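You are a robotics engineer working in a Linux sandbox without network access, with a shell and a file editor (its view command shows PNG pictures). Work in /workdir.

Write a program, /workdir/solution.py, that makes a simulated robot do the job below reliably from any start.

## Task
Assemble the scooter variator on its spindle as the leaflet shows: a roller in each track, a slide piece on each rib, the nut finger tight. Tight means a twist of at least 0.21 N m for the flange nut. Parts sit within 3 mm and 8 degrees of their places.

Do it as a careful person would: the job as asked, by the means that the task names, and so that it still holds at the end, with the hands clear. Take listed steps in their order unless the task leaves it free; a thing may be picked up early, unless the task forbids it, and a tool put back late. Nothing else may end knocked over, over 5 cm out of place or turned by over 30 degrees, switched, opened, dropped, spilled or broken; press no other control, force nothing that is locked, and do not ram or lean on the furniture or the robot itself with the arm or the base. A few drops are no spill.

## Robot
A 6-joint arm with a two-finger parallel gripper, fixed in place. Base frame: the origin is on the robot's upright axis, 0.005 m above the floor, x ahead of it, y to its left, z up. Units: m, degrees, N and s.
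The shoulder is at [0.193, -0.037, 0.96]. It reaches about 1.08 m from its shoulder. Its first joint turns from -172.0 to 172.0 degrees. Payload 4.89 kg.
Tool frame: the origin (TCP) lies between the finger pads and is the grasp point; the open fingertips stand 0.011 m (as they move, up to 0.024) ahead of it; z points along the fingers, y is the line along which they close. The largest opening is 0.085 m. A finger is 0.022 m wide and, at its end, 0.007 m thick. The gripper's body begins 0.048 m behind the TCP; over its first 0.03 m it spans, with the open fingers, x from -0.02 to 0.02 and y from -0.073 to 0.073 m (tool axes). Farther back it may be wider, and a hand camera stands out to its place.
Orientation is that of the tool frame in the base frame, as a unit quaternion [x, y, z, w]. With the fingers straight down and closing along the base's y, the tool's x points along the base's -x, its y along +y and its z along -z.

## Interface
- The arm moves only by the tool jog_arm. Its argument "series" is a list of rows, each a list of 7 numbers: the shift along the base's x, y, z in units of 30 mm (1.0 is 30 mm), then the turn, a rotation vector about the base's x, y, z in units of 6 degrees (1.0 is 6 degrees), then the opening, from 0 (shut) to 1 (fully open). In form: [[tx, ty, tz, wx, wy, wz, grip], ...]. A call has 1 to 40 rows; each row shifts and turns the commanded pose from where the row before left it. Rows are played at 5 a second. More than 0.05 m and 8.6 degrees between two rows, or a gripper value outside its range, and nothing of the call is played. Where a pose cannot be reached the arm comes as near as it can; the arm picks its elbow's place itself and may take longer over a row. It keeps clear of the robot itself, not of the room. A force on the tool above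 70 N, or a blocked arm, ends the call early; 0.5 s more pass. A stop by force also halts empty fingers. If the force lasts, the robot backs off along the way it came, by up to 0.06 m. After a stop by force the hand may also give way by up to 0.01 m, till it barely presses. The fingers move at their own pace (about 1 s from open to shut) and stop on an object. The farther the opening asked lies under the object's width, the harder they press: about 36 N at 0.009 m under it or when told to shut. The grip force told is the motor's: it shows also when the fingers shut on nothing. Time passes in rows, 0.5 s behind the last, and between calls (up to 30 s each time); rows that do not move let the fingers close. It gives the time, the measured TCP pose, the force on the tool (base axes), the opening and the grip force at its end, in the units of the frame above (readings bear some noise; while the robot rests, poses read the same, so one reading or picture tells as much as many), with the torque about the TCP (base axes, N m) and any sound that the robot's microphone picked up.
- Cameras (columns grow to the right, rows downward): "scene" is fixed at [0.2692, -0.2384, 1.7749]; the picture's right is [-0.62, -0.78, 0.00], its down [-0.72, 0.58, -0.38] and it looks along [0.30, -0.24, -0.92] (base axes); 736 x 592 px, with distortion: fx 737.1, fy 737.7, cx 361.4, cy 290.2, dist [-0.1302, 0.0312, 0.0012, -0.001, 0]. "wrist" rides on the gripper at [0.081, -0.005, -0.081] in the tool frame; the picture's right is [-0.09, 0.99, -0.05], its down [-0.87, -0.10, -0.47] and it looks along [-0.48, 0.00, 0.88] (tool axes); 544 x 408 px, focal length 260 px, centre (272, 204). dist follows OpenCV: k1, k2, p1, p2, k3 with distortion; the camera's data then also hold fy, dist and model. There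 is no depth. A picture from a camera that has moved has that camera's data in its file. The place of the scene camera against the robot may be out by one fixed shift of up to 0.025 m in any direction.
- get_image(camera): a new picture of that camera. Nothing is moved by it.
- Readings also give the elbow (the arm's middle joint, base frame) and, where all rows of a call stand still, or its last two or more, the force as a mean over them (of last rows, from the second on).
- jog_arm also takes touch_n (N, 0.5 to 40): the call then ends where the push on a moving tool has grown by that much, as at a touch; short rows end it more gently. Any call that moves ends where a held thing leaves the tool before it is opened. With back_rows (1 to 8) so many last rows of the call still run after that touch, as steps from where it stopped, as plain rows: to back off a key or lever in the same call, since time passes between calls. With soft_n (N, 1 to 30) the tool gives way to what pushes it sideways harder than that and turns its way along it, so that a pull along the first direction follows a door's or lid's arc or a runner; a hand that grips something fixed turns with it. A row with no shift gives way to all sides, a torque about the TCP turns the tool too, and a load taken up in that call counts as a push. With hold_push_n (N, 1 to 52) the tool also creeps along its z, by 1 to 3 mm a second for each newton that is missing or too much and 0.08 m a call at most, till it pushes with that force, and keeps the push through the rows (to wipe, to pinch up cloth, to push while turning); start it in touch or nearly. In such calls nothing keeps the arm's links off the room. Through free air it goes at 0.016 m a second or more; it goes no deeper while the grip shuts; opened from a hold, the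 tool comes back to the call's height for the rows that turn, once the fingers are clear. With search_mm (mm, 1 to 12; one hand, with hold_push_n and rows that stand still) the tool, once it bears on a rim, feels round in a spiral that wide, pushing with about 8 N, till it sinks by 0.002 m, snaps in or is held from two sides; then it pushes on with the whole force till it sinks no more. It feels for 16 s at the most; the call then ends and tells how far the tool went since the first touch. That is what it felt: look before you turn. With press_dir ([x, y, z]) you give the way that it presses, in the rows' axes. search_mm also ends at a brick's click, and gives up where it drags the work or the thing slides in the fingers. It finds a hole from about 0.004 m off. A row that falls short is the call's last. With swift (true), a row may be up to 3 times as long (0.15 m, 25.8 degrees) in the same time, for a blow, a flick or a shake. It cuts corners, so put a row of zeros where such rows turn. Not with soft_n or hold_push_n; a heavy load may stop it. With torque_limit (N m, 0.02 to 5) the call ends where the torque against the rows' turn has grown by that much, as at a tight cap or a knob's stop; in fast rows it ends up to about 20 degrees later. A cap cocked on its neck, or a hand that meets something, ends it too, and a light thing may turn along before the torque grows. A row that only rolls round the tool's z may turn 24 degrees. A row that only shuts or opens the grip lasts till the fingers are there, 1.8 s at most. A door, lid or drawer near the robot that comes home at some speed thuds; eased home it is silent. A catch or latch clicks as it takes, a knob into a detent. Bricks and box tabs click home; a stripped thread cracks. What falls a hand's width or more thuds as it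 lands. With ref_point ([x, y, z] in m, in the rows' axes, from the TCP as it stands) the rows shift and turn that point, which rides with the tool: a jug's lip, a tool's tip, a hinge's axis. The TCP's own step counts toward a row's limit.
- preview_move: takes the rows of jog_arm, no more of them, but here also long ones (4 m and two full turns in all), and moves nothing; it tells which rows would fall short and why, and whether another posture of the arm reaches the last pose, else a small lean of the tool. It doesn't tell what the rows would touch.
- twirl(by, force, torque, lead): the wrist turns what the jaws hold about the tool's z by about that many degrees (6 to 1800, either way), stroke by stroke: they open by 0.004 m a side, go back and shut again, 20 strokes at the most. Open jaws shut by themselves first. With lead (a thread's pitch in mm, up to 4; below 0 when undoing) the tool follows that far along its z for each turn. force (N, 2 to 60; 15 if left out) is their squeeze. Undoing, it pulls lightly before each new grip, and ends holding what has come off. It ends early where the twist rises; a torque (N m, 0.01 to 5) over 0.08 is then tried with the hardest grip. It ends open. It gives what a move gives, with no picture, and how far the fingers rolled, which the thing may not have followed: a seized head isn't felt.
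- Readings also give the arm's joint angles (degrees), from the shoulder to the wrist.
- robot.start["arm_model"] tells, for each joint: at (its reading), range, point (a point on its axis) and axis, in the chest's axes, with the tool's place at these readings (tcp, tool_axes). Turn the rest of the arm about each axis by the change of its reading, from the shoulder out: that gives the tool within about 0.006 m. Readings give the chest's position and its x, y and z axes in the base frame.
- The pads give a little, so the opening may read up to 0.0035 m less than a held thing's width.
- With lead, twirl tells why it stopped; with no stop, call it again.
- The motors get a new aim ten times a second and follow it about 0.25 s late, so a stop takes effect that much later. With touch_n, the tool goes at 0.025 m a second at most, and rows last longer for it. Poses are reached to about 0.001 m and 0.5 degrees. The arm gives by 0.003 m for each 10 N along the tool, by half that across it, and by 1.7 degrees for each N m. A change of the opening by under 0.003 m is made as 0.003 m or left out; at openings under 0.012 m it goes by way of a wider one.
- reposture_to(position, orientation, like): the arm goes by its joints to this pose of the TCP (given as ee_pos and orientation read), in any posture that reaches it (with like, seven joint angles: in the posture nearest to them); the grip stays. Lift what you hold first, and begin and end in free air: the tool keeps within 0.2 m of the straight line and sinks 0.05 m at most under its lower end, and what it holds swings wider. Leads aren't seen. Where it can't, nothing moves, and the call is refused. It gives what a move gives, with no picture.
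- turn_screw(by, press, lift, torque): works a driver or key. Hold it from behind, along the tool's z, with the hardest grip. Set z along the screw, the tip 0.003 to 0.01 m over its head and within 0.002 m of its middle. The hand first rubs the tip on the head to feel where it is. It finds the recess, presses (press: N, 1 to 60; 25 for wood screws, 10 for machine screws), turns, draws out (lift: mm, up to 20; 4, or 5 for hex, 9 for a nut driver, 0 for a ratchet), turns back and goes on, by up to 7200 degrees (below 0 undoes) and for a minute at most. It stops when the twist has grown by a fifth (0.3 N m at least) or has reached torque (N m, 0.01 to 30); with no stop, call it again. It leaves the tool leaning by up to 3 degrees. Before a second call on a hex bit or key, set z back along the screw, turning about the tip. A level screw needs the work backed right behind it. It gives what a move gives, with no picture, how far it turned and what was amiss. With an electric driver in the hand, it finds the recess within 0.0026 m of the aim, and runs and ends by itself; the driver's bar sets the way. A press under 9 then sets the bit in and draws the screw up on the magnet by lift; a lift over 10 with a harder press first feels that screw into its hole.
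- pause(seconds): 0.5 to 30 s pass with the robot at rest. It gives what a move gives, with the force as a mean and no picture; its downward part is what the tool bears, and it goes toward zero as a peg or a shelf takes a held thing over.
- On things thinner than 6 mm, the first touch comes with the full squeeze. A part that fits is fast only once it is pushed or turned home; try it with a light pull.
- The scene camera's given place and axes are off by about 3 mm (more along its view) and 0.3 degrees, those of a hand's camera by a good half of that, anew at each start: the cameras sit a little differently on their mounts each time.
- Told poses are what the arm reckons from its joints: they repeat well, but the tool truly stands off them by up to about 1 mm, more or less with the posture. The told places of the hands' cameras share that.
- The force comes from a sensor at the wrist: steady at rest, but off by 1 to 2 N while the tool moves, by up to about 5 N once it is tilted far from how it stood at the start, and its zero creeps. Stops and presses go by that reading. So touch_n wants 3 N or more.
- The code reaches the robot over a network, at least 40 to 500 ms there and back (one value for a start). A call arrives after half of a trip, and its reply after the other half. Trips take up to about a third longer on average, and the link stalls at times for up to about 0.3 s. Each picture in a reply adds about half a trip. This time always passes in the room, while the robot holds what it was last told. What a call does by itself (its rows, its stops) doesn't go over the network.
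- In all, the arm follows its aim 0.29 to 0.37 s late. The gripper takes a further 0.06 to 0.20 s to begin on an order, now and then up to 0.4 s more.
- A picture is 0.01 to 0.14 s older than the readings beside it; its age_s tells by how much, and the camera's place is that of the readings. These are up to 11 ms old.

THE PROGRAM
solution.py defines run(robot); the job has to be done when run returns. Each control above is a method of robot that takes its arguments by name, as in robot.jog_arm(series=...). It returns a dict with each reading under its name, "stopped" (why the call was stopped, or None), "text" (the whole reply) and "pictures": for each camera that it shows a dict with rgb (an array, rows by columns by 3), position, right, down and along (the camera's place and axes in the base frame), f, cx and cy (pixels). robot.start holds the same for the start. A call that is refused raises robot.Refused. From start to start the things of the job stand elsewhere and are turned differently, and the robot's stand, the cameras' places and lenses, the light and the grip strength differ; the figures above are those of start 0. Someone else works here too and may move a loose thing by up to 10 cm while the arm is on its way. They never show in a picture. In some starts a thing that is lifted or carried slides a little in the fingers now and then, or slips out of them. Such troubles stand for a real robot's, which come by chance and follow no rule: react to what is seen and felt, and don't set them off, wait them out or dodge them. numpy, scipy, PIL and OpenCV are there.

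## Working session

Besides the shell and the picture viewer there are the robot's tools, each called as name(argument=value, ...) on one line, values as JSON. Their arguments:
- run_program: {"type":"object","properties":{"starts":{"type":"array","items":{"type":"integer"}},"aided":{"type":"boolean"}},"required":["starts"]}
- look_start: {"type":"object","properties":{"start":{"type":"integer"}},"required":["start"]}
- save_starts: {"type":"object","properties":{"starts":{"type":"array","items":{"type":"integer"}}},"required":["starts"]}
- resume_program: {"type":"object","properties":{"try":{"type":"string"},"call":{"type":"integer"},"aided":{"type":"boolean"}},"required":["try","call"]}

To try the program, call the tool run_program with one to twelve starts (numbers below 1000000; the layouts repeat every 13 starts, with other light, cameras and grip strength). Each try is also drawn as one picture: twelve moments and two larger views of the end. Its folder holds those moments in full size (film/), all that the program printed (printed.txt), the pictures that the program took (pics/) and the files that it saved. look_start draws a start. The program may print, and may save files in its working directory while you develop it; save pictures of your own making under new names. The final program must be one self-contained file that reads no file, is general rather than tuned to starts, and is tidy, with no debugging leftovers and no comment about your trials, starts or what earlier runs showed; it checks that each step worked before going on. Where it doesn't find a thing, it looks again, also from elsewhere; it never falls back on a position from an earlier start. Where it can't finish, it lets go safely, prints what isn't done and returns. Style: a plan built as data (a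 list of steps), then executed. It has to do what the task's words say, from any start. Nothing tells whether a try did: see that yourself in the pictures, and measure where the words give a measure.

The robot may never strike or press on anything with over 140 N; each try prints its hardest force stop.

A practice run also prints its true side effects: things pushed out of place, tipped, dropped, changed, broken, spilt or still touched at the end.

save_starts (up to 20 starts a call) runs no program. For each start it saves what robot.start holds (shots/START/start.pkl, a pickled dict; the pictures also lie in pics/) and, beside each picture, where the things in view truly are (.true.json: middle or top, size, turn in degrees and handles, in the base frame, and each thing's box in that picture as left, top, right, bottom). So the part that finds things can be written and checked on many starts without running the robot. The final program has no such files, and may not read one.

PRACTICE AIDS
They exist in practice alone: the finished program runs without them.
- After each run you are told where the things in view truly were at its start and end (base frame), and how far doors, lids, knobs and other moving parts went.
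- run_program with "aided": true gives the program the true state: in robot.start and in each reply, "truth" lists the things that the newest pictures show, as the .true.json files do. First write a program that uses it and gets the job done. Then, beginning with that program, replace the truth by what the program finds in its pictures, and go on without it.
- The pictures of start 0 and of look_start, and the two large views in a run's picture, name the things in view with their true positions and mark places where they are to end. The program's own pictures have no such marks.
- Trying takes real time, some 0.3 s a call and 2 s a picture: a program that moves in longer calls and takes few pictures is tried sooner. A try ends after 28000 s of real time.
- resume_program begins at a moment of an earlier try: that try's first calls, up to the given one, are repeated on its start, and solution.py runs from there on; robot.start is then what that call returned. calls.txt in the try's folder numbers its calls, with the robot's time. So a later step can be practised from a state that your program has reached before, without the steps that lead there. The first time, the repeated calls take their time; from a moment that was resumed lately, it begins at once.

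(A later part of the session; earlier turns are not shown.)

run_program(starts=[2,4,8,9,11,12], aided=true)

```text
start 2: the program crashed; ended at 388 s after 225 calls; force stops 0; side effects: va roller3 is still touched; picture: runs/013_start2/film.png
truly, at the start (base frame, m): steel drive bush middle [0.663, 0.124, 0.75], turned 86.0 degrees; sliding pulley middle [0.778, 0.23, 0.752], turned -98.0 degrees; green roller middle [0.625, -0.231, 0.741], turned -143.0 degrees; green roller middle [0.642, 0.048, 0.741], turned -15.0 degrees; green roller middle [0.68, -0.232, 0.741], turned 162.0 degrees; green roller middle [0.873, 0.18, 0.742], turned -7.0 degrees; green roller middle [0.771, -0.173, 0.751], turned -173.0 degrees; green roller middle [0.922, 0.081, 0.741], turned 170.0 degrees; gold ramp plate middle [0.899, 0.18, 0.74], turned -94.0 degrees; white slide piece middle [0.953, 0.17, 0.741], turned -68.0 degrees; white slide piece middle [0.775, 0.096, 0.747], turned -124.0 degrees; white slide piece middle [0.779, -0.095, 0.751], turned -69.0 degrees; black thrust washer middle [0.72, -0.155, 0.746], turned -93.0 degrees; flange nut middle [0.7, 0.259, 0.739], turned 42.0 degrees
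truly, at the end (base frame, m): steel drive bush middle [0.81, 0.044, 0.789], turned 87.0 degrees; sliding pulley middle [0.81, 0.044, 0.792], turned -104.0 degrees; green roller middle [0.815, 0.066, 0.792], turned -103.0 degrees; green roller middle [0.831, 0.05, 0.792], turned -166.0 degrees; green roller middle [0.788, 0.037, 0.792], turned -165.0 degrees; green roller middle [0.873, 0.179, 0.787], turned -6.0 degrees; green roller middle [0.795, 0.059, 0.792], turned -45.0 degrees; green roller middle [0.826, 0.028, 0.792], turned 135.0 degrees; gold ramp plate middle [0.897, 0.178, 0.74], turned -93.0 degrees; white slide piece middle [0.953, 0.17, 0.741], turned -68.0 degrees; white slide piece middle [0.775, 0.096, 0.747], turned -124.0 degrees; white slide piece middle [0.779, -0.095, 0.751], turned -69.0 degrees; black thrust washer middle [0.72, -0.155, 0.746], turned -93.0 degrees; flange nut middle [0.7, 0.259, 0.739], turned 42.0 degrees; scooter variator leaflet middle [1.037, -0.067, 0.864], turned -107.0 degrees
roller 5 into a track: the fingers closed on nothing; trying again
Traceback (most recent call last):
  File "solution.py", line 1801, in run
    _run(robot)
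    ~~~~^^^^^^^
  File "solution.py", line 1768, in run
    job.fit_part(step)
    ~~~~~~~~~~~~^^^^^^
  File "solution.py", line 1711, in fit_part
    self.fetch(step.kind, seats())
    ~~~~~~~~~~^^^^^^^^^^^^^^^^^^^^
  File "solution.py", line 1447, in fetch
    part = self.move_aside(part, grip)
  File "solution.py", line 1466, in move_aside
    return self.hand.set_down(grip.up @ grip.tool.axes)
           ~~~~~~~~~~~~~~~~~~^^^^^^^^^^^^^^^^^^^^^^^^^^
  File "solution.py", line 1313, in set_down
    level = now.levelled() if up is None else now.turned(swing(arm.axes @ up, UP)).levelled()
                                                               ^^^^^^^^
AttributeError: 'Arm' object has no attribute 'axes'

start 4: the program ran to its end; ended at 337 s after 205 calls; force stops 0; side effects: none; picture: runs/013_start4/film.png
truly, at the start (base frame, m): steel drive bush middle [0.62, 0.097, 0.758], turned 99.0 degrees; sliding pulley middle [0.633, 0.399, 0.761], turned -140.0 degrees; green roller middle [0.725, 0.079, 0.759], turned 56.0 degrees; green roller middle [0.77, 0.164, 0.759], turned 6.0 degrees; green roller middle [0.925, 0.155, 0.749], turned -106.0 degrees; green roller middle [0.865, -0.005, 0.747], turned 53.0 degrees; green roller middle [0.619, 0.181, 0.749], turned -61.0 degrees; green roller middle [0.833, 0.33, 0.755], turned -138.0 degrees; gold ramp plate middle [0.88, 0.398, 0.748], turned -92.0 degrees; white slide piece middle [0.686, 0.208, 0.749], turned -70.0 degrees; white slide piece middle [0.85, 0.269, 0.755], turned -34.0 degrees; white slide piece middle [0.696, 0.244, 0.749], turned 109.0 degrees; black thrust washer middle [0.751, 0.037, 0.754], turned -99.0 degrees; flange nut middle [0.686, 0.305, 0.747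], turned -3.0 degrees
truly, at the end (base frame, m): steel drive bush middle [0.796, 0.269, 0.798], turned 115.0 degrees; sliding pulley middle [0.796, 0.269, 0.801], turned 147.0 degrees; green roller middle [0.777, 0.282, 0.801], turned -34.0 degrees; green roller middle [0.775, 0.259, 0.8], turned 27.0 degrees; green roller middle [0.816, 0.279, 0.8], turned 27.0 degrees; green roller middle [0.865, -0.005, 0.747], turned 53.0 degrees; green roller middle [0.815, 0.257, 0.801], turned -33.0 degrees; green roller middle [0.798, 0.291, 0.8], turned 87.0 degrees; gold ramp plate middle [0.88, 0.398, 0.748], turned -92.0 degrees; white slide piece middle [0.686, 0.208, 0.749], turned -70.0 degrees; white slide piece middle [0.85, 0.269, 0.755], turned -34.0 degrees; white slide piece middle [0.696, 0.244, 0.749], turned 109.0 degrees; black thrust washer middle [0.751, 0.037, 0.754], turned -99.0 degrees; flange nut middle [0.686, 0.305, 0.747], turned -3.0 degrees; scooter variator leaflet middle [1.065, 0.205, 0.864], turned -94.0 degrees
Stopped: the arm was stopped on its way: stopped in row 9: the arm was blocked; the commanded pose is now the measured one

start 8: the program crashed; ended at 357 s after 197 calls; force stops 0; side effects: va roller3 is still touched; picture: runs/013_start8/film.png
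truly, at the start (base frame, m): steel drive bush middle [0.315, 0.598, 0.752], turned -74.0 degrees; sliding pulley middle [0.123, 0.493, 0.754], turned 177.0 degrees; green roller middle [0.212, 0.553, 0.743], turned -59.0 degrees; green roller middle [0.128, 0.768, 0.743], turned 38.0 degrees; green roller middle [0.247, 0.579, 0.743], turned -94.0 degrees; green roller middle [0.406, 0.875, 0.743], turned 148.0 degrees; green roller middle [0.329, 0.794, 0.753], turned -76.0 degrees; green roller middle [0.259, 0.627, 0.743], turned 5.0 degrees; gold ramp plate middle [-0.007, 0.565, 0.742], turned 37.0 degrees; white slide piece middle [0.129, 0.594, 0.749], turned -21.0 degrees; white slide piece middle [0.072, 0.708, 0.743], turned 178.0 degrees; white slide piece middle [0.31, 0.919, 0.743], turned -80.0 degrees; black thrust washer middle [0.268, 0.732, 0.749], turned 40.0 degrees; flange nut middle [0.452, 0.829, 0.742], turned 164.0 degrees
truly, at the end (base frame, m): steel drive bush middle [0.152, 0.643, 0.79], turned -56.0 degrees; sliding pulley middle [0.153, 0.644, 0.792], turned 173.0 degrees; green roller middle [0.174, 0.671, 0.801], turned -127.0 degrees; green roller middle [0.128, 0.768, 0.743], turned 38.0 degrees; green roller middle [0.165, 0.66, 0.793], turned 23.0 degrees; green roller middle [0.406, 0.874, 0.788], turned 148.0 degrees; green roller middle [0.259, 0.627, 0.743], turned 5.0 degrees; gold ramp plate middle [-0.007, 0.565, 0.742], turned 37.0 degrees; white slide piece middle [0.129, 0.594, 0.749], turned -21.0 degrees; white slide piece middle [0.072, 0.708, 0.743], turned 178.0 degrees; white slide piece middle [0.31, 0.919, 0.743], turned -80.0 degrees; flange nut middle [0.452, 0.829, 0.742], turned 164.0 degrees;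 scooter variator leaflet middle [-0.013, 0.854, 0.862], turned 63.0 degrees
roller 1 into a track: the part does not sit in its seat; trying again
roller 1 into a track: the part does not sit in its seat; trying again
Traceback (most recent call last):
  File "solution.py", line 1801, in run
    _run(robot)
    ~~~~^^^^^^^
  File "solution.py", line 1768, in run
    job.fit_part(step)
    ~~~~~~~~~~~~^^^^^^
  File "solution.py", line 1711, in fit_part
    self.fetch(step.kind, seats())
    ~~~~~~~~~~^^^^^^^^^^^^^^^^^^^^
  File "solution.py", line 1447, in fetch
    part = self.move_aside(part, grip)
  File "solution.py", line 1466, in move_aside
    return self.hand.set_down(grip.up @ grip.tool.axes)
           ~~~~~~~~~~~~~~~~~~^^^^^^^^^^^^^^^^^^^^^^^^^^
  File "solution.py", line 1313, in set_down
    level = now.levelled() if up is None else now.turned(swing(arm.axes @ up, UP)).levelled()
                                                               ^^^^^^^^
AttributeError: 'Arm' object has no attribute 'axes'

start 9: the program crashed; ended at 295 s after 163 calls; force stops 0; side effects: va roller3 is still touched; picture: runs/013_start9/film.png
truly, at the start (base frame, m): steel drive bush middle [0.54, -0.319, 0.767], turned 90.0 degrees; sliding pulley middle [0.542, -0.225, 0.769], turned 127.0 degrees; green roller middle [0.67, -0.376, 0.763], turned -167.0 degrees; green roller middle [0.648, -0.206, 0.76], turned 48.0 degrees; green roller middle [0.533, -0.554, 0.767], turned -126.0 degrees; green roller middle [0.494, -0.452, 0.757], turned 57.0 degrees; green roller middle [0.714, -0.419, 0.757], turned 136.0 degrees; green roller middle [0.411, -0.436, 0.758], turned 2.0 degrees; gold ramp plate middle [0.688, -0.221, 0.757], turned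 -91.0 degrees; white slide piece middle [0.448, -0.5, 0.758], turned 62.0 degrees; white slide piece middle [0.491, -0.43, 0.756], turned 46.0 degrees; white slide piece middle [0.482, -0.358, 0.758], turned 75.0 degrees; black thrust washer middle [0.571, -0.613, 0.763], turned -73.0 degrees; flange nut middle [0.495, -0.399, 0.756], turned -112.0 degrees
truly, at the end (base frame, m): steel drive bush middle [0.611, -0.408, 0.806], turned 90.0 degrees; sliding pulley middle [0.611, -0.408, 0.808], turned 149.0 degrees; green roller middle [0.67, -0.376, 0.763], turned -167.0 degrees; green roller middle [0.648, -0.206, 0.76], turned 48.0 degrees; green roller middle [0.611, -0.429, 0.808], turned -89.0 degrees; green roller middle [0.493, -0.452, 0.802], turned 57.0 degrees; green roller middle [0.63, -0.419, 0.808], turned 152.0 degrees; green roller middle [0.593, -0.396, 0.808], turned -30.0 degrees; gold ramp plate middle [0.688, -0.221, 0.757], turned -91.0 degrees; white slide piece middle [0.448, -0.5, 0.758], turned 62.0 degrees; white slide piece middle [0.491, -0.43, 0.756], turned 46.0 degrees; white slide piece middle [0.482, -0.358, 0.758], turned 75.0 degrees; flange nut middle [0.495, -0.399, 0.756], turned -112.0 degrees; scooter variator leaflet middle [0.863, -0.442, 0.879], turned -90.0 degrees
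Traceback (most recent call last):
  File "solution.py", line 1801, in run
    _run(robot)
    ~~~~^^^^^^^
  File "solution.py", line 1768, in run
    job.fit_part(step)
    ~~~~~~~~~~~~^^^^^^
  File "solution.py", line 1711, in fit_part
    self.fetch(step.kind, seats())
    ~~~~~~~~~~^^^^^^^^^^^^^^^^^^^^
  File "solution.py", line 1447, in fetch
    part = self.move_aside(part, grip)
  File "solution.py", line 1466, in move_aside
    return self.hand.set_down(grip.up @ grip.tool.axes)
           ~~~~~~~~~~~~~~~~~~^^^^^^^^^^^^^^^^^^^^^^^^^^
  File "solution.py", line 1313, in set_down
    level = now.levelled() if up is None else now.turned(swing(arm.axes @ up, UP)).levelled()
                                                               ^^^^^^^^
AttributeError: 'Arm' object has no attribute 'axes'

start 11: the program crashed; ended at 323 s after 184 calls; force stops 0; side effects: va roller3 is still touched; picture: runs/013_start11/film.png
truly, at the start (base frame, m): steel drive bush middle [0.749, 0.264, 0.76], turned -64.0 degrees; sliding pulley middle [0.825, 0.216, 0.762], turned -106.0 degrees; green roller middle [0.934, -0.104, 0.751], turned -168.0 degrees; green roller middle [0.887, 0.018, 0.756], turned -122.0 degrees; green roller middle [0.909, 0.125, 0.756], turned -110.0 degrees; green roller middle [0.658, -0.206, 0.751], turned 179.0 degrees; green roller middle [0.914, -0.175, 0.751], turned 4.0 degrees; green roller middle [0.723, 0.031, 0.751], turned 107.0 degrees; gold ramp plate middle [0.986, 0.217, 0.75], turned -103.0 degrees; white slide piece middle [0.692, -0.197, 0.751], turned 6.0 degrees; white slide piece middle [0.755, 0.13, 0.751], turned 129.0 degrees; white slide piece middle [0.846, -0.051, 0.761], turned -142.0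 degrees; black thrust washer middle [0.778, -0.129, 0.756], turned -120.0 degrees; flange nut middle [0.739, 0.09, 0.749], turned 112.0 degrees
truly, at the end (base frame, m): steel drive bush middle [0.864, 0.073, 0.798], turned -76.0 degrees; sliding pulley middle [0.864, 0.072, 0.8], turned -99.0 degrees; green roller middle [0.883, 0.08, 0.8], turned -159.0 degrees; green roller middle [0.887, 0.018, 0.756], turned -122.0 degrees; green roller middle [0.909, 0.125, 0.756], turned -110.0 degrees; green roller middle [0.732, -0.099, 0.804], turned 178.0 degrees; green roller middle [0.843, 0.064, 0.8], turned 21.0 degrees; green roller middle [0.88, 0.059, 0.8], turned 141.0 degrees; gold ramp plate middle [0.986, 0.217, 0.75], turned -103.0 degrees; white slide piece middle [0.692, -0.197, 0.751], turned 6.0 degrees; white slide piece middle [0.755, 0.13, 0.751], turned 129.0 degrees; white slide piece middle [0.846, -0.051, 0.761], turned -142.0 degrees; black thrust washer middle [0.778, -0.129, 0.756], turned -120.0 degrees; flange nut middle [0.739, 0.09, 0.749], turned 112.0 degrees; scooter variator leaflet middle [1.088, -0.1, 0.88], turned -95.0 degrees
roller 4 into a track: the part slipped out of the fingers; trying again
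Traceback (most recent call last):
  File "solution.py", line 1801, in run
    _run(robot)
    ~~~~^^^^^^^
  File "solution.py", line 1768, in run
    job.fit_part(step)
    ~~~~~~~~~~~~^^^^^^
  File "solution.py", line 1711, in fit_part
    self.fetch(step.kind, seats())
    ~~~~~~~~~~^^^^^^^^^^^^^^^^^^^^
  File "solution.py", line 1447, in fetch
    part = self.move_aside(part, grip)
  File "solution.py", line 1466, in move_aside
    return self.hand.set_down(grip.up @ grip.tool.axes)
           ~~~~~~~~~~~~~~~~~~^^^^^^^^^^^^^^^^^^^^^^^^^^
  File "solution.py", line 1313, in set_down
    level = now.levelled() if up is None else now.turned(swing(arm.axes @ up, UP)).levelled()
                                                               ^^^^^^^^
AttributeError: 'Arm' object has no attribute 'axes'

start 12: the program crashed; ended at 490 s after 212 calls; force stops 0; side effects: va roller3 is still touched; picture: runs/013_start12/film.png
truly, at the start (base frame, m): steel drive bush middle [0.762, -0.033, 0.766], turned -61.0 degrees; sliding pulley middle [0.705, 0.481, 0.768], turned 100.0 degrees; green roller middle [0.909, 0.014, 0.756], turned -167.0 degrees; green roller middle [0.636, 0.026, 0.756], turned 21.0 degrees; green roller middle [0.877, 0.226, 0.756], turned 108.0 degrees; green roller middle [0.883, 0.544, 0.756], turned 49.0 degrees; green roller middle [0.857, 0.266, 0.767], turned 119.0 degrees; green roller middle [0.804, 0.271, 0.762], turned -89.0 degrees; gold ramp plate middle [0.809, 0.434, 0.755], turned -103.0 degrees; white slide piece middle [0.83, 0.221, 0.767], turned 60.0 degrees; white slide piece middle [0.628, 0.356, 0.757], turned 115.0 degrees; white slide piece middle [0.629, 0.112, 0.757], turned -73.0 degrees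; black thrust washer middle [0.827, 0.179, 0.763], turned -62.0 degrees; flange nut middle [0.709, 0.296, 0.755], turned -163.0 degrees
truly, at the end (base frame, m): sliding pulley middle [0.806, 0.323, 0.807], turned 30.0 degrees; green roller middle [0.884, 0.543, 0.801], turned 41.0 degrees; gold ramp plate middle [0.809, 0.434, 0.755], turned -103.0 degrees; white slide piece middle [0.83, 0.221, 0.767], turned 60.0 degrees; white slide piece middle [0.628, 0.356, 0.757], turned 115.0 degrees; white slide piece middle [0.629, 0.112, 0.757], turned -73.0 degrees; black thrust washer middle [0.827, 0.179, 0.763], turned -62.0 degrees; scooter variator leaflet middle [1.076, 0.281, 0.877], turned -105.0 degrees; parts bin middle [1.106, 0.843, 0.868], turned -142.0 degrees
Traceback (most recent call last):
  File "solution.py", line 1801, in run
    _run(robot)
    ~~~~^^^^^^^
  File "solution.py", line 1768, in run
    job.fit_part(step)
    ~~~~~~~~~~~~^^^^^^
  File "solution.py", line 1711, in fit_part
    self.fetch(step.kind, seats())
    ~~~~~~~~~~^^^^^^^^^^^^^^^^^^^^
  File "solution.py", line 1447, in fetch
    part = self.move_aside(part, grip)
  File "solution.py", line 1466, in move_aside
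    return self.hand.set_down(grip.up @ grip.tool.axes)
           ~~~~~~~~~~~~~~~~~~^^^^^^^^^^^^^^^^^^^^^^^^^^
  File "solution.py", line 1313, in set_down
    level = now.levelled() if up is None else now.turned(swing(arm.axes @ up, UP)).levelled()
                                                               ^^^^^^^^
AttributeError: 'Arm' object has no attribute 'axes'
```

```bash
cd /workdir; sed -i 's/swing(arm.axes @ up, UP)/swing(arm.pose.axes @ up, UP)/' src/g_hand.py; grep -n "arm\.axes\|arm\.feel" src/*.py; echo S4; tail -n 32 runs/013_start4/log.txt | cut -c1-200 | head -30; echo S8; sed -n '/^inspect roller/,$p' runs/013_start8/log.txt | cut -c1-130 | head -36; echo S2; grep -B4 -A8 "closed on" runs/013_start2/log.txt | cut -c1-130; grep -h "LOST\|NOTE\|SLID\|^real" runs/013*/log.txt | cut -c1-150; tail -4 runs/013_start4/calls.txt | cut -c1-200
```

```text
S4
  roller left 0.26 [ 0.54 -0.28 -0.06]  roll -45 8
     pulley [ 0.12 -0.3 ] 1.6 q 0.58
  confirm OK roller [45, 46] q 0.69 [-0.87 -1.05  1.6 ] lean 1.8 r 21.8 z 58.1 t 282.5
inspect roller [47, 48] q 0.89 moved [-0.48  0.21  0.75] foot 6.5 lean 0.3 tilt 90
pick roller final True lean [0. 0. 0.] roll -151 open 21.0 tips 16.6
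  left 0.3 width 12.8 view 49 q 0.70 before [-0.35 -0.52 26.52] after [-0.02  0.   26.52] dyaw -1.8
  in hand 50 [ 0.14  0.   -0.06] [-0.    0.05  0.41] q 0.78 0.80 px 0.2 open 12.8 
     pulley [-0.08 -0.03] 1.5 q 0.81
  roller left -0.55 [0.07 0.   0.15]  roll 76 2
     pulley [-0.24  0.58] -0.4 q 0.74
  confirm OK roller [51, 52] q 0.66 [ 2.07 -1.11  1.83] lean 3.4 r 21.2 z 58.3 t 323.1
inspect roller [53, 54] q 0.78 moved [-0.38  0.41 -0.68] foot -0.4 lean 10.9 tilt 11
pick roller final False lean [54. 15.  0.] roll -52 open 23.6 tips 1.5
   NOTE stops so far 1 334.8
   NOTE stopped in row 9 the arm was blocked; the commanded pose is now the measured one 334.8
   NOTE the forearm leant on something, up to 54 N  334.8
   STOP stopped in row 9: the arm was blocked; the commanded pose is now the measured one 334.8
travel stopped stopped in row 9: the arm was blocked; the commanded pose is now the measured one about the tool's z of: [130.0, -210.0]
the forearm leant on something, up to 54 N
chest position: [0.0, 0.0001, 0.96]
chest axes: [[1.0, -0.0001, 0.0001], [0.0001, 1.0, -0.0001], [-0.0001, 0.0001, 1.0]]
stops so far: 1
stopped in row 9: the arm was blocked; the commanded pose is now the measured one
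   NOTE the forearm leant on something, up to 13 N  336.1
   NOTE stops so far 1 336.1
   NOTE stopped in row 3 the arm was blocked; the commanded pose is now the measured one 337.4
   NOTE the forearm leant on something, up to 35 N  337.4
   NOTE stops so far 2 337.4
   STOP stopped in row 3: the arm was blocked; the commanded pose is now the measured one 337.4
Stopped: the arm was stopped on its way: stopped in row 9: the arm was blocked; the commanded pose is now the measured one
S8
inspect roller [22, 23, 24, 25] q 0.81 moved [0.26 0.18 0.06] foot -0.0 lean 3.6 tilt 86
pick roller final True lean [-0. -0.  0.] roll 26 open 20.3 tips 9.7
  left -0.1 width 12.3 view 26 q 0.75 before [ 0.3 -0.5 25.7] after [ 0.11 -0.   25.7 ] dyaw -1.6
  in hand 27 [-0.82  0.01  1.28] [ 0.   -0.26 -0.1 ] q 0.50 0.60 px 0.2 open 12.3 
     pulley [0.43 0.02] -0.2 q 0.61
  roller left 0.01 [ 0.17 -0.15 -0.91]  roll -18 2
     pulley [0.3  0.54] 1.3 q 0.63
  confirm BAD roller [28, 29] q 0.34 [-1.19 -0.39 -0.03] lean 0.7 r 21.4 z 56.4 t 185.7
     pulley [0.32 0.6 ] 1.3 q 0.69
  confirm BAD roller [30, 31] q 0.36 [-1.49 -0.06 -1.13] lean 1.3 r 21.5 z 55.3 t 191.0
     pulley [0.51 0.39] 1.2 q 0.69
  confirm BAD roller [32, 33] q 0.44 [-0.45 -0.62  0.99] lean 2.3 r 21.6 z 57.5 t 197.8
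roller 1 into a track: the part does not sit in its seat; trying again
stock [('roller', np.float64(0.52))] 12 of 12
     pulley [0.82 0.31] 1.2 q 0.68
  confirm BAD roller [40, 41] q 0.44 [ 0.32 -1.1   0.93] lean 1.0 r 21.8 z 57.4 t 227.3
     pulley [0.43 0.43] 1.3 q 0.60
  confirm BAD roller [42, 43] q 0.39 [ 0.67 -2.16  0.48] lean 1.7 r 21.2 z 56.9 t 232.7
     pulley [0.41 0.6 ] 1.2 q 0.69
  confirm BAD roller [44, 45] q 0.38 [-0.97 -0.53 -0.97] lean 0.6 r 21.5 z 55.5 t 237.9
inspect roller [46, 47] q 0.87 moved [-0.7   0.01 -0.75] foot -0.4 lean 4.0 tilt 86
pick roller final True lean [-0.  0.  0.] roll 59 open 20.3 tips 9.6
  left 0.4 width 11.9 view 48 q 0.73 before [ 0.4   0.69 26.49] after [ 0.45 -0.   26.49] dyaw 0.2
  in hand 49 [-0.75 -0.01  1.1 ] [-0.   -0.31 -0.38] q 0.52 0.59 px 0.2 open 11.9 
     pulley [0.42 0.64] 1.2 q 0.59
  roller left -0.08 [-0.43 -0.23  0.18]  roll -16 0
     pulley [0.38 0.56] 1.3 q 0.57
  confirm BAD roller [50, 51] q 0.36 [ 0.01 -1.07 -0.06] lean 0.5 r 21.6 z 56.4 t 298.4
     pulley [0.12 0.57] 1.3 q 0.64
  confirm BAD roller [52, 53] q 0.35 [-1.   -1.21 -0.79] lean 1.2 r 20.9 z 55.7 t 303.6
     pulley [0.51 0.43] 1.2 q 0.67
  confirm BAD roller [54, 55] q 0.35 [ 0.06 -0.95  0.57] lean 0.4 r 21.7 z 57.0 t 310.4
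roller 1 into a track: the part does not sit in its seat; trying again
stock [('roller', np.float64(0.5))] 11 of 12
inspect roller [62, 63] q 0.81 moved [-0.49 -1.41  0.29] foot -0.3 lean 0.8 tilt 91
pick roller final False lean [ 8. -5.  0.] roll -2 open 22.8 tips 2.1
S2
     pulley [-0.19  0.74] 0.7 q 0.80
  confirm OK roller [44, 45] q 0.80 [ 0.23  0.02 -0.17] lean 0.7 r 20.9 z 56.0 t 285.3
inspect roller [46, 47] q 0.91 moved [ 0.17 -0.29 -0.48] foot -0.1 lean 0.7 tilt 89
pick roller final True lean [-0. -0.  0.] roll 72 open 20.8 tips 9.9
roller 5 into a track: the fingers closed on nothing; trying again
stock [] 8 of 8
inspect roller [54, 55] q 0.89 moved [ 0.2  -0.41 -0.16] foot 0.2 lean 0.7 tilt 91
pick roller final True lean [-0. -0.  0.] roll 70 open 20.8 tips 10.2
  left -0.2 width 12.9 view 56 q 0.75 before [-0.43 -0.26 26.14] after [-0.34 -0.   26.14] dyaw 0.6
  in hand 57 [-0.32  0.    0.22] [ 0.01  0.06 -0.37] q 0.77 0.80 px 0.3 open 12.9 
     pulley [-0.08  0.76] 0.7 q 0.83
  roller left 0.28 [ 0.26 -0.16 -0.28]  roll 81 0
     pulley [0.07 0.8 ] 0.7 q 0.78
   NOTE stopped in row 13 the force on the tool changed by as much as was asked; the commanded pose now lies on the row's line, as far along as th 42.
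   NOTE stopped in row 26 the force on the tool changed by as much as was asked; the commanded pose now lies on the row's line, as far along as th 92.
   NOTE stopped in row 27 the force on the tool changed by as much as was asked; the commanded pose now lies on the row's line, as far along as th 126
   NOTE heard thud 276.8
   NOTE stopped in row 11 the held thing left the tool; the commanded pose is now the measured one 276.8
LOST stopped in row 11: the held thing left the tool; the commanded pose is now the measured one 276.8 [118.   -74.12 123.73]
real 282 s, cpu 67 s
   NOTE stopped in row 12 the force on the tool changed by as much as was asked; the commanded pose now lies on the row's line, as far along as th 44.
   NOTE stopped in row 27 the force on the tool changed by as much as was asked; the commanded pose now lies on the row's line, as far along as th 100
   NOTE stopped in row 27 the force on the tool changed by as much as was asked; the commanded pose now lies on the row's line, as far along as th 141
real 480 s, cpu 201 s
   NOTE stopped in row 15 the force on the tool changed by as much as was asked; the commanded pose now lies on the row's line, as far along as th 43.
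   NOTE stopped in row 27 the force on the tool changed by as much as was asked; the commanded pose now lies on the row's line, as far along as th 92.
   NOTE stopped in row 28 the force on the tool changed by as much as was asked; the commanded pose now lies on the row's line, as far along as th 132
real 297 s, cpu 45 s
   NOTE stopped in row 8 the force on the tool changed by as much as was asked; the commanded pose now lies on the row's line, as far along as th 40.6
   NOTE stopped in row 27 the force on the tool changed by as much as was asked; the commanded pose now lies on the row's line, as far along as th 87.
   NOTE stopped in row 27 the force on the tool changed by as much as was asked; the commanded pose now lies on the row's line, as far along as th 127
   NOTE stops so far 1 334.8
   NOTE stopped in row 9 the arm was blocked; the commanded pose is now the measured one 334.8
   NOTE the forearm leant on something, up to 54 N  334.8
   NOTE the forearm leant on something, up to 13 N  336.1
   NOTE stops so far 1 336.1
   NOTE stopped in row 3 the arm was blocked; the commanded pose is now the measured one 337.4
   NOTE the forearm leant on something, up to 35 N  337.4
   NOTE stops so far 2 337.4
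real 269 s, cpu 39 s
   NOTE stopped in row 13 the force on the tool changed by as much as was asked; the commanded pose now lies on the row's line, as far along as th 45.
   NOTE stopped in row 26 the force on the tool changed by as much as was asked; the commanded pose now lies on the row's line, as far along as th 99.
   NOTE stopped in row 26 the force on the tool changed by as much as was asked; the commanded pose now lies on the row's line, as far along as th 140
real 315 s, cpu 83 s
   NOTE stopped in row 9 the force on the tool changed by as much as was asked; the commanded pose now lies on the row's line, as far along as th 48.3
   NOTE stopped in row 27 the force on the tool changed by as much as was asked; the commanded pose now lies on the row's line, as far along as th 99.
   NOTE stopped in row 26 the force on the tool changed by as much as was asked; the commanded pose now lies on the row's line, as far along as th 144
real 235 s, cpu 36 s
202 331.9 s get_image
203 334.8 s jog_arm
204 336.1 s jog_arm
205 337.4 s jog_arm
```

```bash
cd /workdir && cat build.sh && wc -l src/*.py dev/*.py && cat src/a_geom.py src/b_shapes.py
```

```text
#!/bin/bash
cd /workdir
if [ "$1" = final ]; then cat src/*.py | grep -v '#DBG' > solution.py; else cat src/*.py dev/tail_common.py "$@" > solution.py; fi
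python -c "import solution" && wc -l solution.py
   149 src/a_geom.py
   237 src/b_shapes.py
   262 src/c_vision.py
   143 src/d_arm.py
   201 src/e_bench.py
    95 src/f_grips.py
   248 src/g_hand.py
   438 src/h_job.py
    38 dev/ba0.py
    59 dev/ba1.py
    60 dev/ba2.py
    30 dev/base0.py
    17 dev/cam.py
     7 dev/crop.py
     9 dev/ed.py
    26 dev/lib.py
    20 dev/m1.py
    34 dev/m2.py
    18 dev/m3.py
    16 dev/m4.py
    14 dev/marks.py
    50 dev/meas.py
    12 dev/mont.py
    21 dev/s_pulley.py
     9 dev/s_washer.py
    41 dev/shape.py
    11 dev/t1.py
    15 dev/t_board.py
    16 dev/t_detect.py
    14 dev/t_finger.py
    12 dev/t_grips.py
     7 dev/t_scene.py
    19 dev/t_stack.py
     1 dev/tail_aside.py
    45 dev/tail_common.py
    19 dev/tail_exp.py
    30 dev/tail_survey.py
     6 dev/tail_touch.py
  2449 total
"""Assembles the scooter variator on its spindle, in the leaflet's order.

Lengths are millimetres and angles degrees, in the robot's base frame. Each part has an
edge model at nominal size; poses, the common scale, all heights and the hand camera's
mounting error are measured anew by fitting those models to pictures.
"""
import itertools
from collections import Counter
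from contextlib import suppress
from dataclasses import dataclass, field

import cv2
import numpy as np
from scipy.spatial.transform import Rotation

EX, EY, UP = np.eye(3)


class Failed(Exception):
    """A step cannot be finished."""


# ------------------------------------------------------------------ geometry

def unit(v):
    return v / np.maximum(np.linalg.norm(v, axis=-1, keepdims=True), 1e-9)


def wrap(angle, period=360.0):
    return (angle + period / 2) % period - period / 2


def heading(angle):
    return np.array([np.cos(np.radians(angle)), np.sin(np.radians(angle)), 0.0])


COMPASS = np.array([heading(a) for a in np.arange(7.5, 360, 15)])


def bearing(v):
    return float(np.degrees(np.arctan2(v[1], v[0])))


def apart(a, b):
    """Horizontal distance."""
    return float(np.hypot(a[0] - b[0], a[1] - b[1]))


def angle_between(a, b):
    return float(np.degrees(np.arctan2(np.linalg.norm(np.cross(a, b)), a @ b)))


def turn(rotvec):
    return cv2.Rodrigues(np.radians(np.asarray(rotvec, float)))[0]


def rotvec_of(matrix):
    return Rotation.from_matrix(matrix).as_rotvec(degrees=True)


def swing(a, b):
    """The shortest rotation that takes direction a to direction b."""
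    return turn(unit(np.cross(a, b)) * angle_between(a, b))


def downward(yaw):
    """Tool axes with the fingers down and the hand camera looking toward the bearing yaw."""
    return turn(UP * yaw) @ np.diag([-1.0, 1.0, -1.0])


def lean_and_yaw(axes):
    """Splits tool axes so that axes = turn(lean) @ downward(yaw)."""
    lean = swing(-UP, axes[:, 2])
    return rotvec_of(lean), bearing(-lean.T @ axes[:, 0])


class Pose:
    def __init__(self, p, axes=None):
        self.p = np.array(p, float)
        self.axes = np.eye(3) if axes is None else axes

    def __matmul__(self, other):
        return Pose(self.to_world(other.p), self.axes @ other.axes)

    def inverse(self):
        return Pose(-self.p @ self.axes, self.axes.T)

    def to_world(self, points):
        return np.asarray(points) @ self.axes.T + self.p

    def to_local(self, points):
        return (points - self.p) @ self.axes

    def shifted(self, by):
        return Pose(self.p + by, self.axes)

    @property
    def yaw(self):
        return bearing(self.axes[:, 0])

    @property
    def tilt(self):
        return angle_between(self.axes[:, 2], UP)


@dataclass
class Solid:
    """A prism with a rounded rectangular section, standing on its pose's origin."""
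    pose: Pose
    height: float
    radius: float = 0.0
    half: tuple = (0.0, 0.0)
    bore: float = -np.inf

    def placed(self, pose, scale):
        return Solid(pose @ Pose(self.pose.p * scale, self.pose.axes), self.height * scale,
                     self.radius * scale, (self.half[0] * scale, self.half[1] * scale), self.bore * scale)

    def rims(self):
        """Points round its lower and upper rim."""
        section = COMPASS * self.radius + np.sign(COMPASS) * [*self.half, 0]
        return self.pose.to_world(np.vstack([section, section + UP * self.height]))

    def distance(self, points):
        """Signed distance of points from the solid."""
        def outside(a, b):
            return np.hypot(np.maximum(a, 0), np.maximum(b, 0)) + np.minimum(np.maximum(a, b), 0)

        q = self.pose.to_local(points)
        section = outside(abs(q[..., 0]) - self.half[0], abs(q[..., 1]) - self.half[1])
        return outside(np.maximum(section - self.radius, self.bore - section),
                       abs(q[..., 2] - self.height / 2) - self.height / 2)


def cylinder(radius, low, high, at=(0, 0), bore=-np.inf):
    return Solid(Pose([at[0], at[1], low]), high - low, radius, bore=bore)


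def clearance(points, solids, enough=30.0):
    """The least distance between the points and the solids, capped at enough."""
    centre = points.mean(0)
    spread = np.linalg.norm(points - centre, axis=1).max()
    least = enough
    for solid in solids:
        if solid.distance(centre) - spread < least:
            least = min(least, solid.distance(points).min())
    return float(least)


# ------------------------------------------------------------------ models of the parts
# An edge sample is a row: point, tangent, the normals of its two faces, kind, weight and
# its lighter side as seen from above (1 left, -1 right, 0 either).

SHARP, OUTLINE = 0, 1


def line(a, b, first=UP, second=UP, kind=SHARP, weight=1.0, step=1.6, light=0):
    a, b = np.array(a, float), np.array(b, float)
    count = max(2, int(np.linalg.norm(b - a) / step))
    points = a + (b - a) * np.linspace(0, 1, count + 2)[1:-1, None]
    return np.c_[points, np.tile([*unit(b - a), *first, *second, kind, weight, light], (count, 1))]


def strip(a, b, half, step):
    """Both edges of a narrow, light top face that runs along x."""
    return np.vstack([line(a + EY * half * side, b + EY * half * side, step=step, light=-side)
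                      for side in (-1, 1)])


def circle(radius, z, face=UP, side=0, kind=SHARP, weight=1.0, count=24, arc=(0, 360), at=(0, 0), light=0):
    """A level circle between a flat face and a wall that faces out (side 1) or in (-1)."""
    out = np.array([heading(a) for a in np.linspace(*arc, 2 * count + 1)[1::2]])
    flat = np.tile(face, (count, 1))
    return np.c_[out * radius + [*at, z], np.cross(UP, out), flat, out * side if side else flat,
                 np.tile([kind, weight, light], (count, 1))]


def around(count, edges, start=0.0):
    """The edges repeated evenly about the z axis."""
    edges = np.vstack(edges)
    return np.vstack([np.c_[(edges[:, :12].reshape(-1, 3) @ turn(UP * a).T).reshape(-1, 12),
                            edges[:, 12:]] for a in start + np.arange(count) * 360 / count])


def barrel(radius, low, high, weight=1.0, step=2.0):
    """The outline of an upright cylinder's wall."""
    return around(40, [line([radius, 0, low], [radius, 0, high], heading(-4.5), heading(4.5),
                            OUTLINE, weight, step)])


def box(half):
    edges = []
    for i, j, k in ((0, 1, 2), (1, 2, 0), (2, 0, 1)):
        for a, b in itertools.product((-1, 1), repeat=2):
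            first, second, along = a * np.eye(3)[i], b * np.eye(3)[j], np.eye(3)[k]
            edges.append(line((first + second - along) * half, (first + second + along) * half,
                              first, second))
    return np.vstack(edges)


def block(half, low, high, at=(0, 0), yaw=0.0):
    return Solid(Pose([at[0], at[1], low], turn(UP * yaw)), high - low, 0, half)


STANDING, LYING, SIDEWAYS, INVERTED = np.eye(3), turn(EX * 90), turn(EY * 90), turn(EX * 180)


@dataclass(eq=False)
class Kind:
    """A kind of part. Its z axis is its axis of symmetry, upright when it stands."""
    name: str
    edges: np.ndarray
    solids: list              # the last one is what the pads take hold of
    bite: float = 0.0         # how far the fingertips go down over it
    rests: tuple = ((STANDING, 0),)   # ways to lie, each with the turn after which it looks the same
    rings: tuple = ()         # radius and height over the bench of the circles that give it away
    colour: tuple = None      # mix of red, green and blue in which it alone stands out

    def __post_init__(self):
        self.edges = np.vstack(self.edges)
        points = self.edges[:, :3]
        self.radius = np.hypot(points[:, 0], points[:, 1]).max()
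        self.large = bool(self.radius > 20)       # small parts may lie on it
        self.low = min(s.pose.p[2] for s in self.solids)
        self.high = max(s.pose.p[2] + s.height for s in self.solids)


BASE_HALF, BASE_TOP, BOLT_AT, DISC_TOP, SPINDLE_TOP = 62.0, 5.6, 52.3, 38.0, 95.8
TRACK_FLOOR, RIM_TOP, HUB_TOP, HUB_RADIUS, RIB_TOP = 10.7, 28.4, 31.1, 13.3, 38.0
ROLLER_RADIUS, ROLLER_HALF = 7.5, 6.2
SLIDER_HALF, SLOT_HALF, SLOT_TOP = np.array([5.72, 4.8, 8.0]), 1.65, 1.3
NOTCH_INNER, NOTCH_HALF = 30.1, 5.25
ROLLER_AT, SLIDER_AT = 22.0, 36.6     # from the spindle's axis
RAMP_AT = 34.0                        # the upper end of a track, for a roller
GREEN = (-1.6, 1.4, 0.2)

BASE = Kind("spindle base", [
    circle(45.9, 28.6, count=72), circle(4.65, SPINDLE_TOP, count=16), barrel(5.7, 42, 80, step=4),
    around(4, [line([BASE_HALF, -55, BASE_TOP], [BASE_HALF, 55, BASE_TOP], weight=0.6, step=6),
               circle(5.0, 10.5, count=10, at=(BOLT_AT, BOLT_AT))])],
    [block((BASE_HALF, BASE_HALF), 0, BASE_TOP), cylinder(46, 0, 29),
     cylinder(36, 0, 33), cylinder(20, 0, DISC_TOP), cylinder(6, 0, SPINDLE_TOP),
     *(cylinder(6.5, 0, 10.5, (a * BOLT_AT, b * BOLT_AT)) for a in (-1, 1) for b in (-1, 1))])
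BOARD = Kind("parts board", [
    around(2, [line([80, -100, 10], [80, 100, 10], step=6), line([-80, 100, 10], [80, 100, 10], step=6)])],
    [block((80, 100), 0, 10), block((20.5, 3.5), 0, 20, (55, -70)),
     *(block((70.3, 1.5), 0, 12.4, (0, y)) for y in (7, 23, 62, 78))])
BUSH = Kind("drive bush", [
    circle(9.5, 33.1, side=1, count=32), circle(6.35, 32.9), barrel(9.6, 0, 33, 0.5, 4),
    circle(9.5, 0, -UP, 1, weight=0.3), circle(6.35, 0.2, -UP)],
    [cylinder(9.6, 0, 33.2)], bite=18, rests=((STANDING, 0), (LYING, 180)),
    rings=((9.5, 33), (6.35, 33)))
PULLEY = Kind("sliding pulley", [
    circle(45.9, RIM_TOP, count=60, light=1), circle(43.0, RIM_TOP, count=48, light=-1),
    circle(9.8, HUB_TOP, light=-1),
    around(6, [strip([inner, y, low], [outer, y, high], 0.87, 2.4) for y in (-7.65, 7.65)
               for inner, low, outer, high in ((15, 16.5, 23, 16.5), (26, 16.7, 41, 24.5))], start=30),
    around(3, [strip([35.5, 0, 37.1], [43.3, 0, 37.1], 1.1, 1.2)]
           + [line([x, y, low], [x, y, 36.1], EX * out, EY * np.sign(y), OUTLINE, step=2.5)
              for x, low, out in ((34.5, 18, -1), (43.6, 29, 1)) for y in (-1.35, 1.35)])],
    [cylinder(46, 0, 16), *(cylinder(46, 0, top, bore=r) for r, top in ((31, 19), (37, 22), (43.3, RIM_TOP))),
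     *(block((4.75, 1.35), 0, RIB_TOP, heading(a) * 39.25, a) for a in (0, 120, 240)),
     cylinder(HUB_RADIUS, 16, HUB_TOP)], bite=12, rests=((STANDING, 120),),
    rings=((45.9, RIM_TOP), (12.6, HUB_TOP), (9.8, HUB_TOP)))
ROLLER = Kind("roller", [
    *(circle(ROLLER_RADIUS - 0.4, ROLLER_HALF * end, UP * end, 1, OUTLINE) for end in (1, -1)),
    barrel(ROLLER_RADIUS, -ROLLER_HALF, ROLLER_HALF, step=1.3)],
    [cylinder(ROLLER_RADIUS, -ROLLER_HALF, ROLLER_HALF)], bite=5.5,
    rests=((LYING, 180), (STANDING, 0)), colour=GREEN)
PLATE = Kind("ramp plate", [
    circle(12.25, 13.0), circle(5.9, 13.0, count=16),
    around(3, [circle(42, 3.0, count=20, arc=(9, 111)),
               line([NOTCH_INNER, -NOTCH_HALF, 3.0], [NOTCH_INNER, NOTCH_HALF, 3.0]),
               *(line([NOTCH_INNER, y, 3.0], [41.5, y, 3.0]) for y in (-NOTCH_HALF, NOTCH_HALF))])],
    [cylinder(42, 0, 3.0), cylinder(12.25, 3.0, 13.1)], bite=8.2, rests=((STANDING, 120),),
    rings=((42, 3.0), (12.25, 13.0), (5.9, 13.0)))
SLIDER = Kind("slide piece", [box(SLIDER_HALF)],
              [block(SLIDER_HALF[:2], -SLIDER_HALF[2], SLIDER_HALF[2])], bite=6.5,
              rests=((STANDING, 180), (LYING, 180), (SIDEWAYS, 180)))
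WASHER = Kind("thrust washer", [
    *(circle(12.4, 1.35 * end, UP * end, 1, OUTLINE, count=40) for end in (1, -1)),
    *(circle(6.4, 1.35 * end, UP * end, -1, OUTLINE) for end in (1, -1))],
    [cylinder(12.5, -1.4, 1.4)], bite=2.7, rings=((12.4, 4), (6.4, 4)))
NUT = Kind("flange nut", [
    circle(11.95, 1.9, side=1, count=32, weight=0.7), circle(6.1, 12.6),
    around(6, [line([9.0, -5.2, 12.6], [9.0, 5.2, 12.6], UP, EX, step=2)]),
    circle(11.95, 0, -UP, count=32), circle(6.4, 0, -UP)],
    [cylinder(12, 0, 2.2), cylinder(9.2, 2.2, 12.6)], bite=8.4,
    rests=((STANDING, 60), (INVERTED, 60), (turn(EY * 105), 360)),
    rings=((6.1, 12.6), (9.4, 12.6), (12, 2)))


@dataclass(eq=False)
class Part:
    kind: Kind
    pose: Pose
    scale: float
    quality: float = 0.0      # share of the model's visible edges found in the pictures

    def at(self, pose):
        return Part(self.kind, pose, self.scale)

    def solids(self):
        return [s.placed(self.pose, self.scale) for s in self.kind.solids]

    def centre(self):
        return self.pose.to_world(UP * (self.kind.low + self.kind.high) / 2 * self.scale)

    def hull(self):
        return np.vstack([solid.rims() for solid in self.solids()])

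    def foot(self):
        return self.hull()[:, 2].min()

    def turned(self, rotation):
        """The same part, turned about its centre."""
        centre = self.centre()
        return self.at(Pose(centre + rotation @ (self.pose.p - centre), rotation @ self.pose.axes))

    def resting(self, spot):
        """The same part, shifted so that it rests on the spot."""
        return self.at(self.pose.shifted(spot - [*self.centre()[:2], self.foot()]))

    def upmost(self):
        """The direction in the part that would be straight up if it lay on a level surface."""
        axes = self.pose.axes
        if self.kind is not SLIDER and abs(axes[2, 2]) < 0.7:
            return unit(UP - axes[:, 2] * axes[2, 2])
        index = abs(axes[2]).argmax() if self.kind is SLIDER else 2
        return axes[:, index] * np.sign(axes[2, index])

    def levelled(self):
        return self.turned(swing(self.upmost(), UP))


def ways_to_lie(kind, scale, spot):
    """The part on the spot, on each of its faces and turned every way."""
    return [Part(kind, Pose(spot, turn(UP * yaw) @ rest), scale).resting(spot)
            for rest, period in kind.rests for yaw in range(0, max(period, 1), 5 if kind.large else 20)]


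# ------------------------------------------------------------------ model of the hand

FULL_OPENING, PAD_HALF, PAD_THICK = 85.0, 11.0, 7.0
BARE_TIP = 6.0                # how far a pad stands out ahead of the finger's thick back


def tip_reach(opening):
    """How far the fingertips stand ahead of the TCP; the fingers swing on parallel links."""
    return float(np.sqrt(57.5 ** 2 - (opening / 2 - 5.5) ** 2)) - 33.3


def finger_slabs(opening):
    """One finger as slabs, each between two sections: z, half width in x, inner y, outer y."""
    tip, y = tip_reach(opening), opening / 2
    pad = [(tip - back, PAD_HALF, y, y + PAD_THICK) for back in (0, 14, 37)]
    links = [(tip - BARE_TIP, 7, y, y + 10.5), (tip - 10, 7, y, y + 13), (tip - 22, 7, y, y + 13),
             (tip - 37, 7, y, y + 13), (tip - 41, 19.5, y, y + 16), (tip - 49, 19.5, y, y + 32),
             (-62, 19.5, 0, max(63, y + 32)), (-80, 19.5, 0, 68)]
    return [*zip(pad, pad[1:]), *zip(links, links[1:])]


def finger_points(opening):
    """Points on both fingers and their links, in the tool frame."""
    levels = np.vstack([np.linspace(a, b, 2, endpoint=False) for a, b in finger_slabs(opening)])
    return np.array([[x * half, side * y, z] for z, half, inner, outer in levels
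                     for x in (-1, -0.5, 0, 0.5, 1) for y in (inner, outer) for side in (-1, 1)])


def swept_tips(opening, width):
    """Points close together on the area that the fingertips sweep as they shut on that width."""
    return np.array([[x, side * y, tip_reach(max(width, 2 * (y - PAD_THICK)))] for side in (-1, 1)
                     for x in np.linspace(-PAD_HALF, PAD_HALF, 11)
                     for y in np.linspace(width / 2, opening / 2 + PAD_THICK, 6)])


def body_points():
    """Points on the hand's body, its camera and the arm's last link, in the tool frame."""
    camera = itertools.product(range(58, 103, 11), range(-22, 23, 11), (-64, -104))
    plug = itertools.product((-62, -51), range(-18, 19, 12), (-82, -120))
    return np.vstack([*(COMPASS * 42 + UP * z for z in (-80, -105, -130, -180)), COMPASS * 50 - UP * 240,
                      list(camera), list(plug)])


BODY_POINTS = body_points()
```

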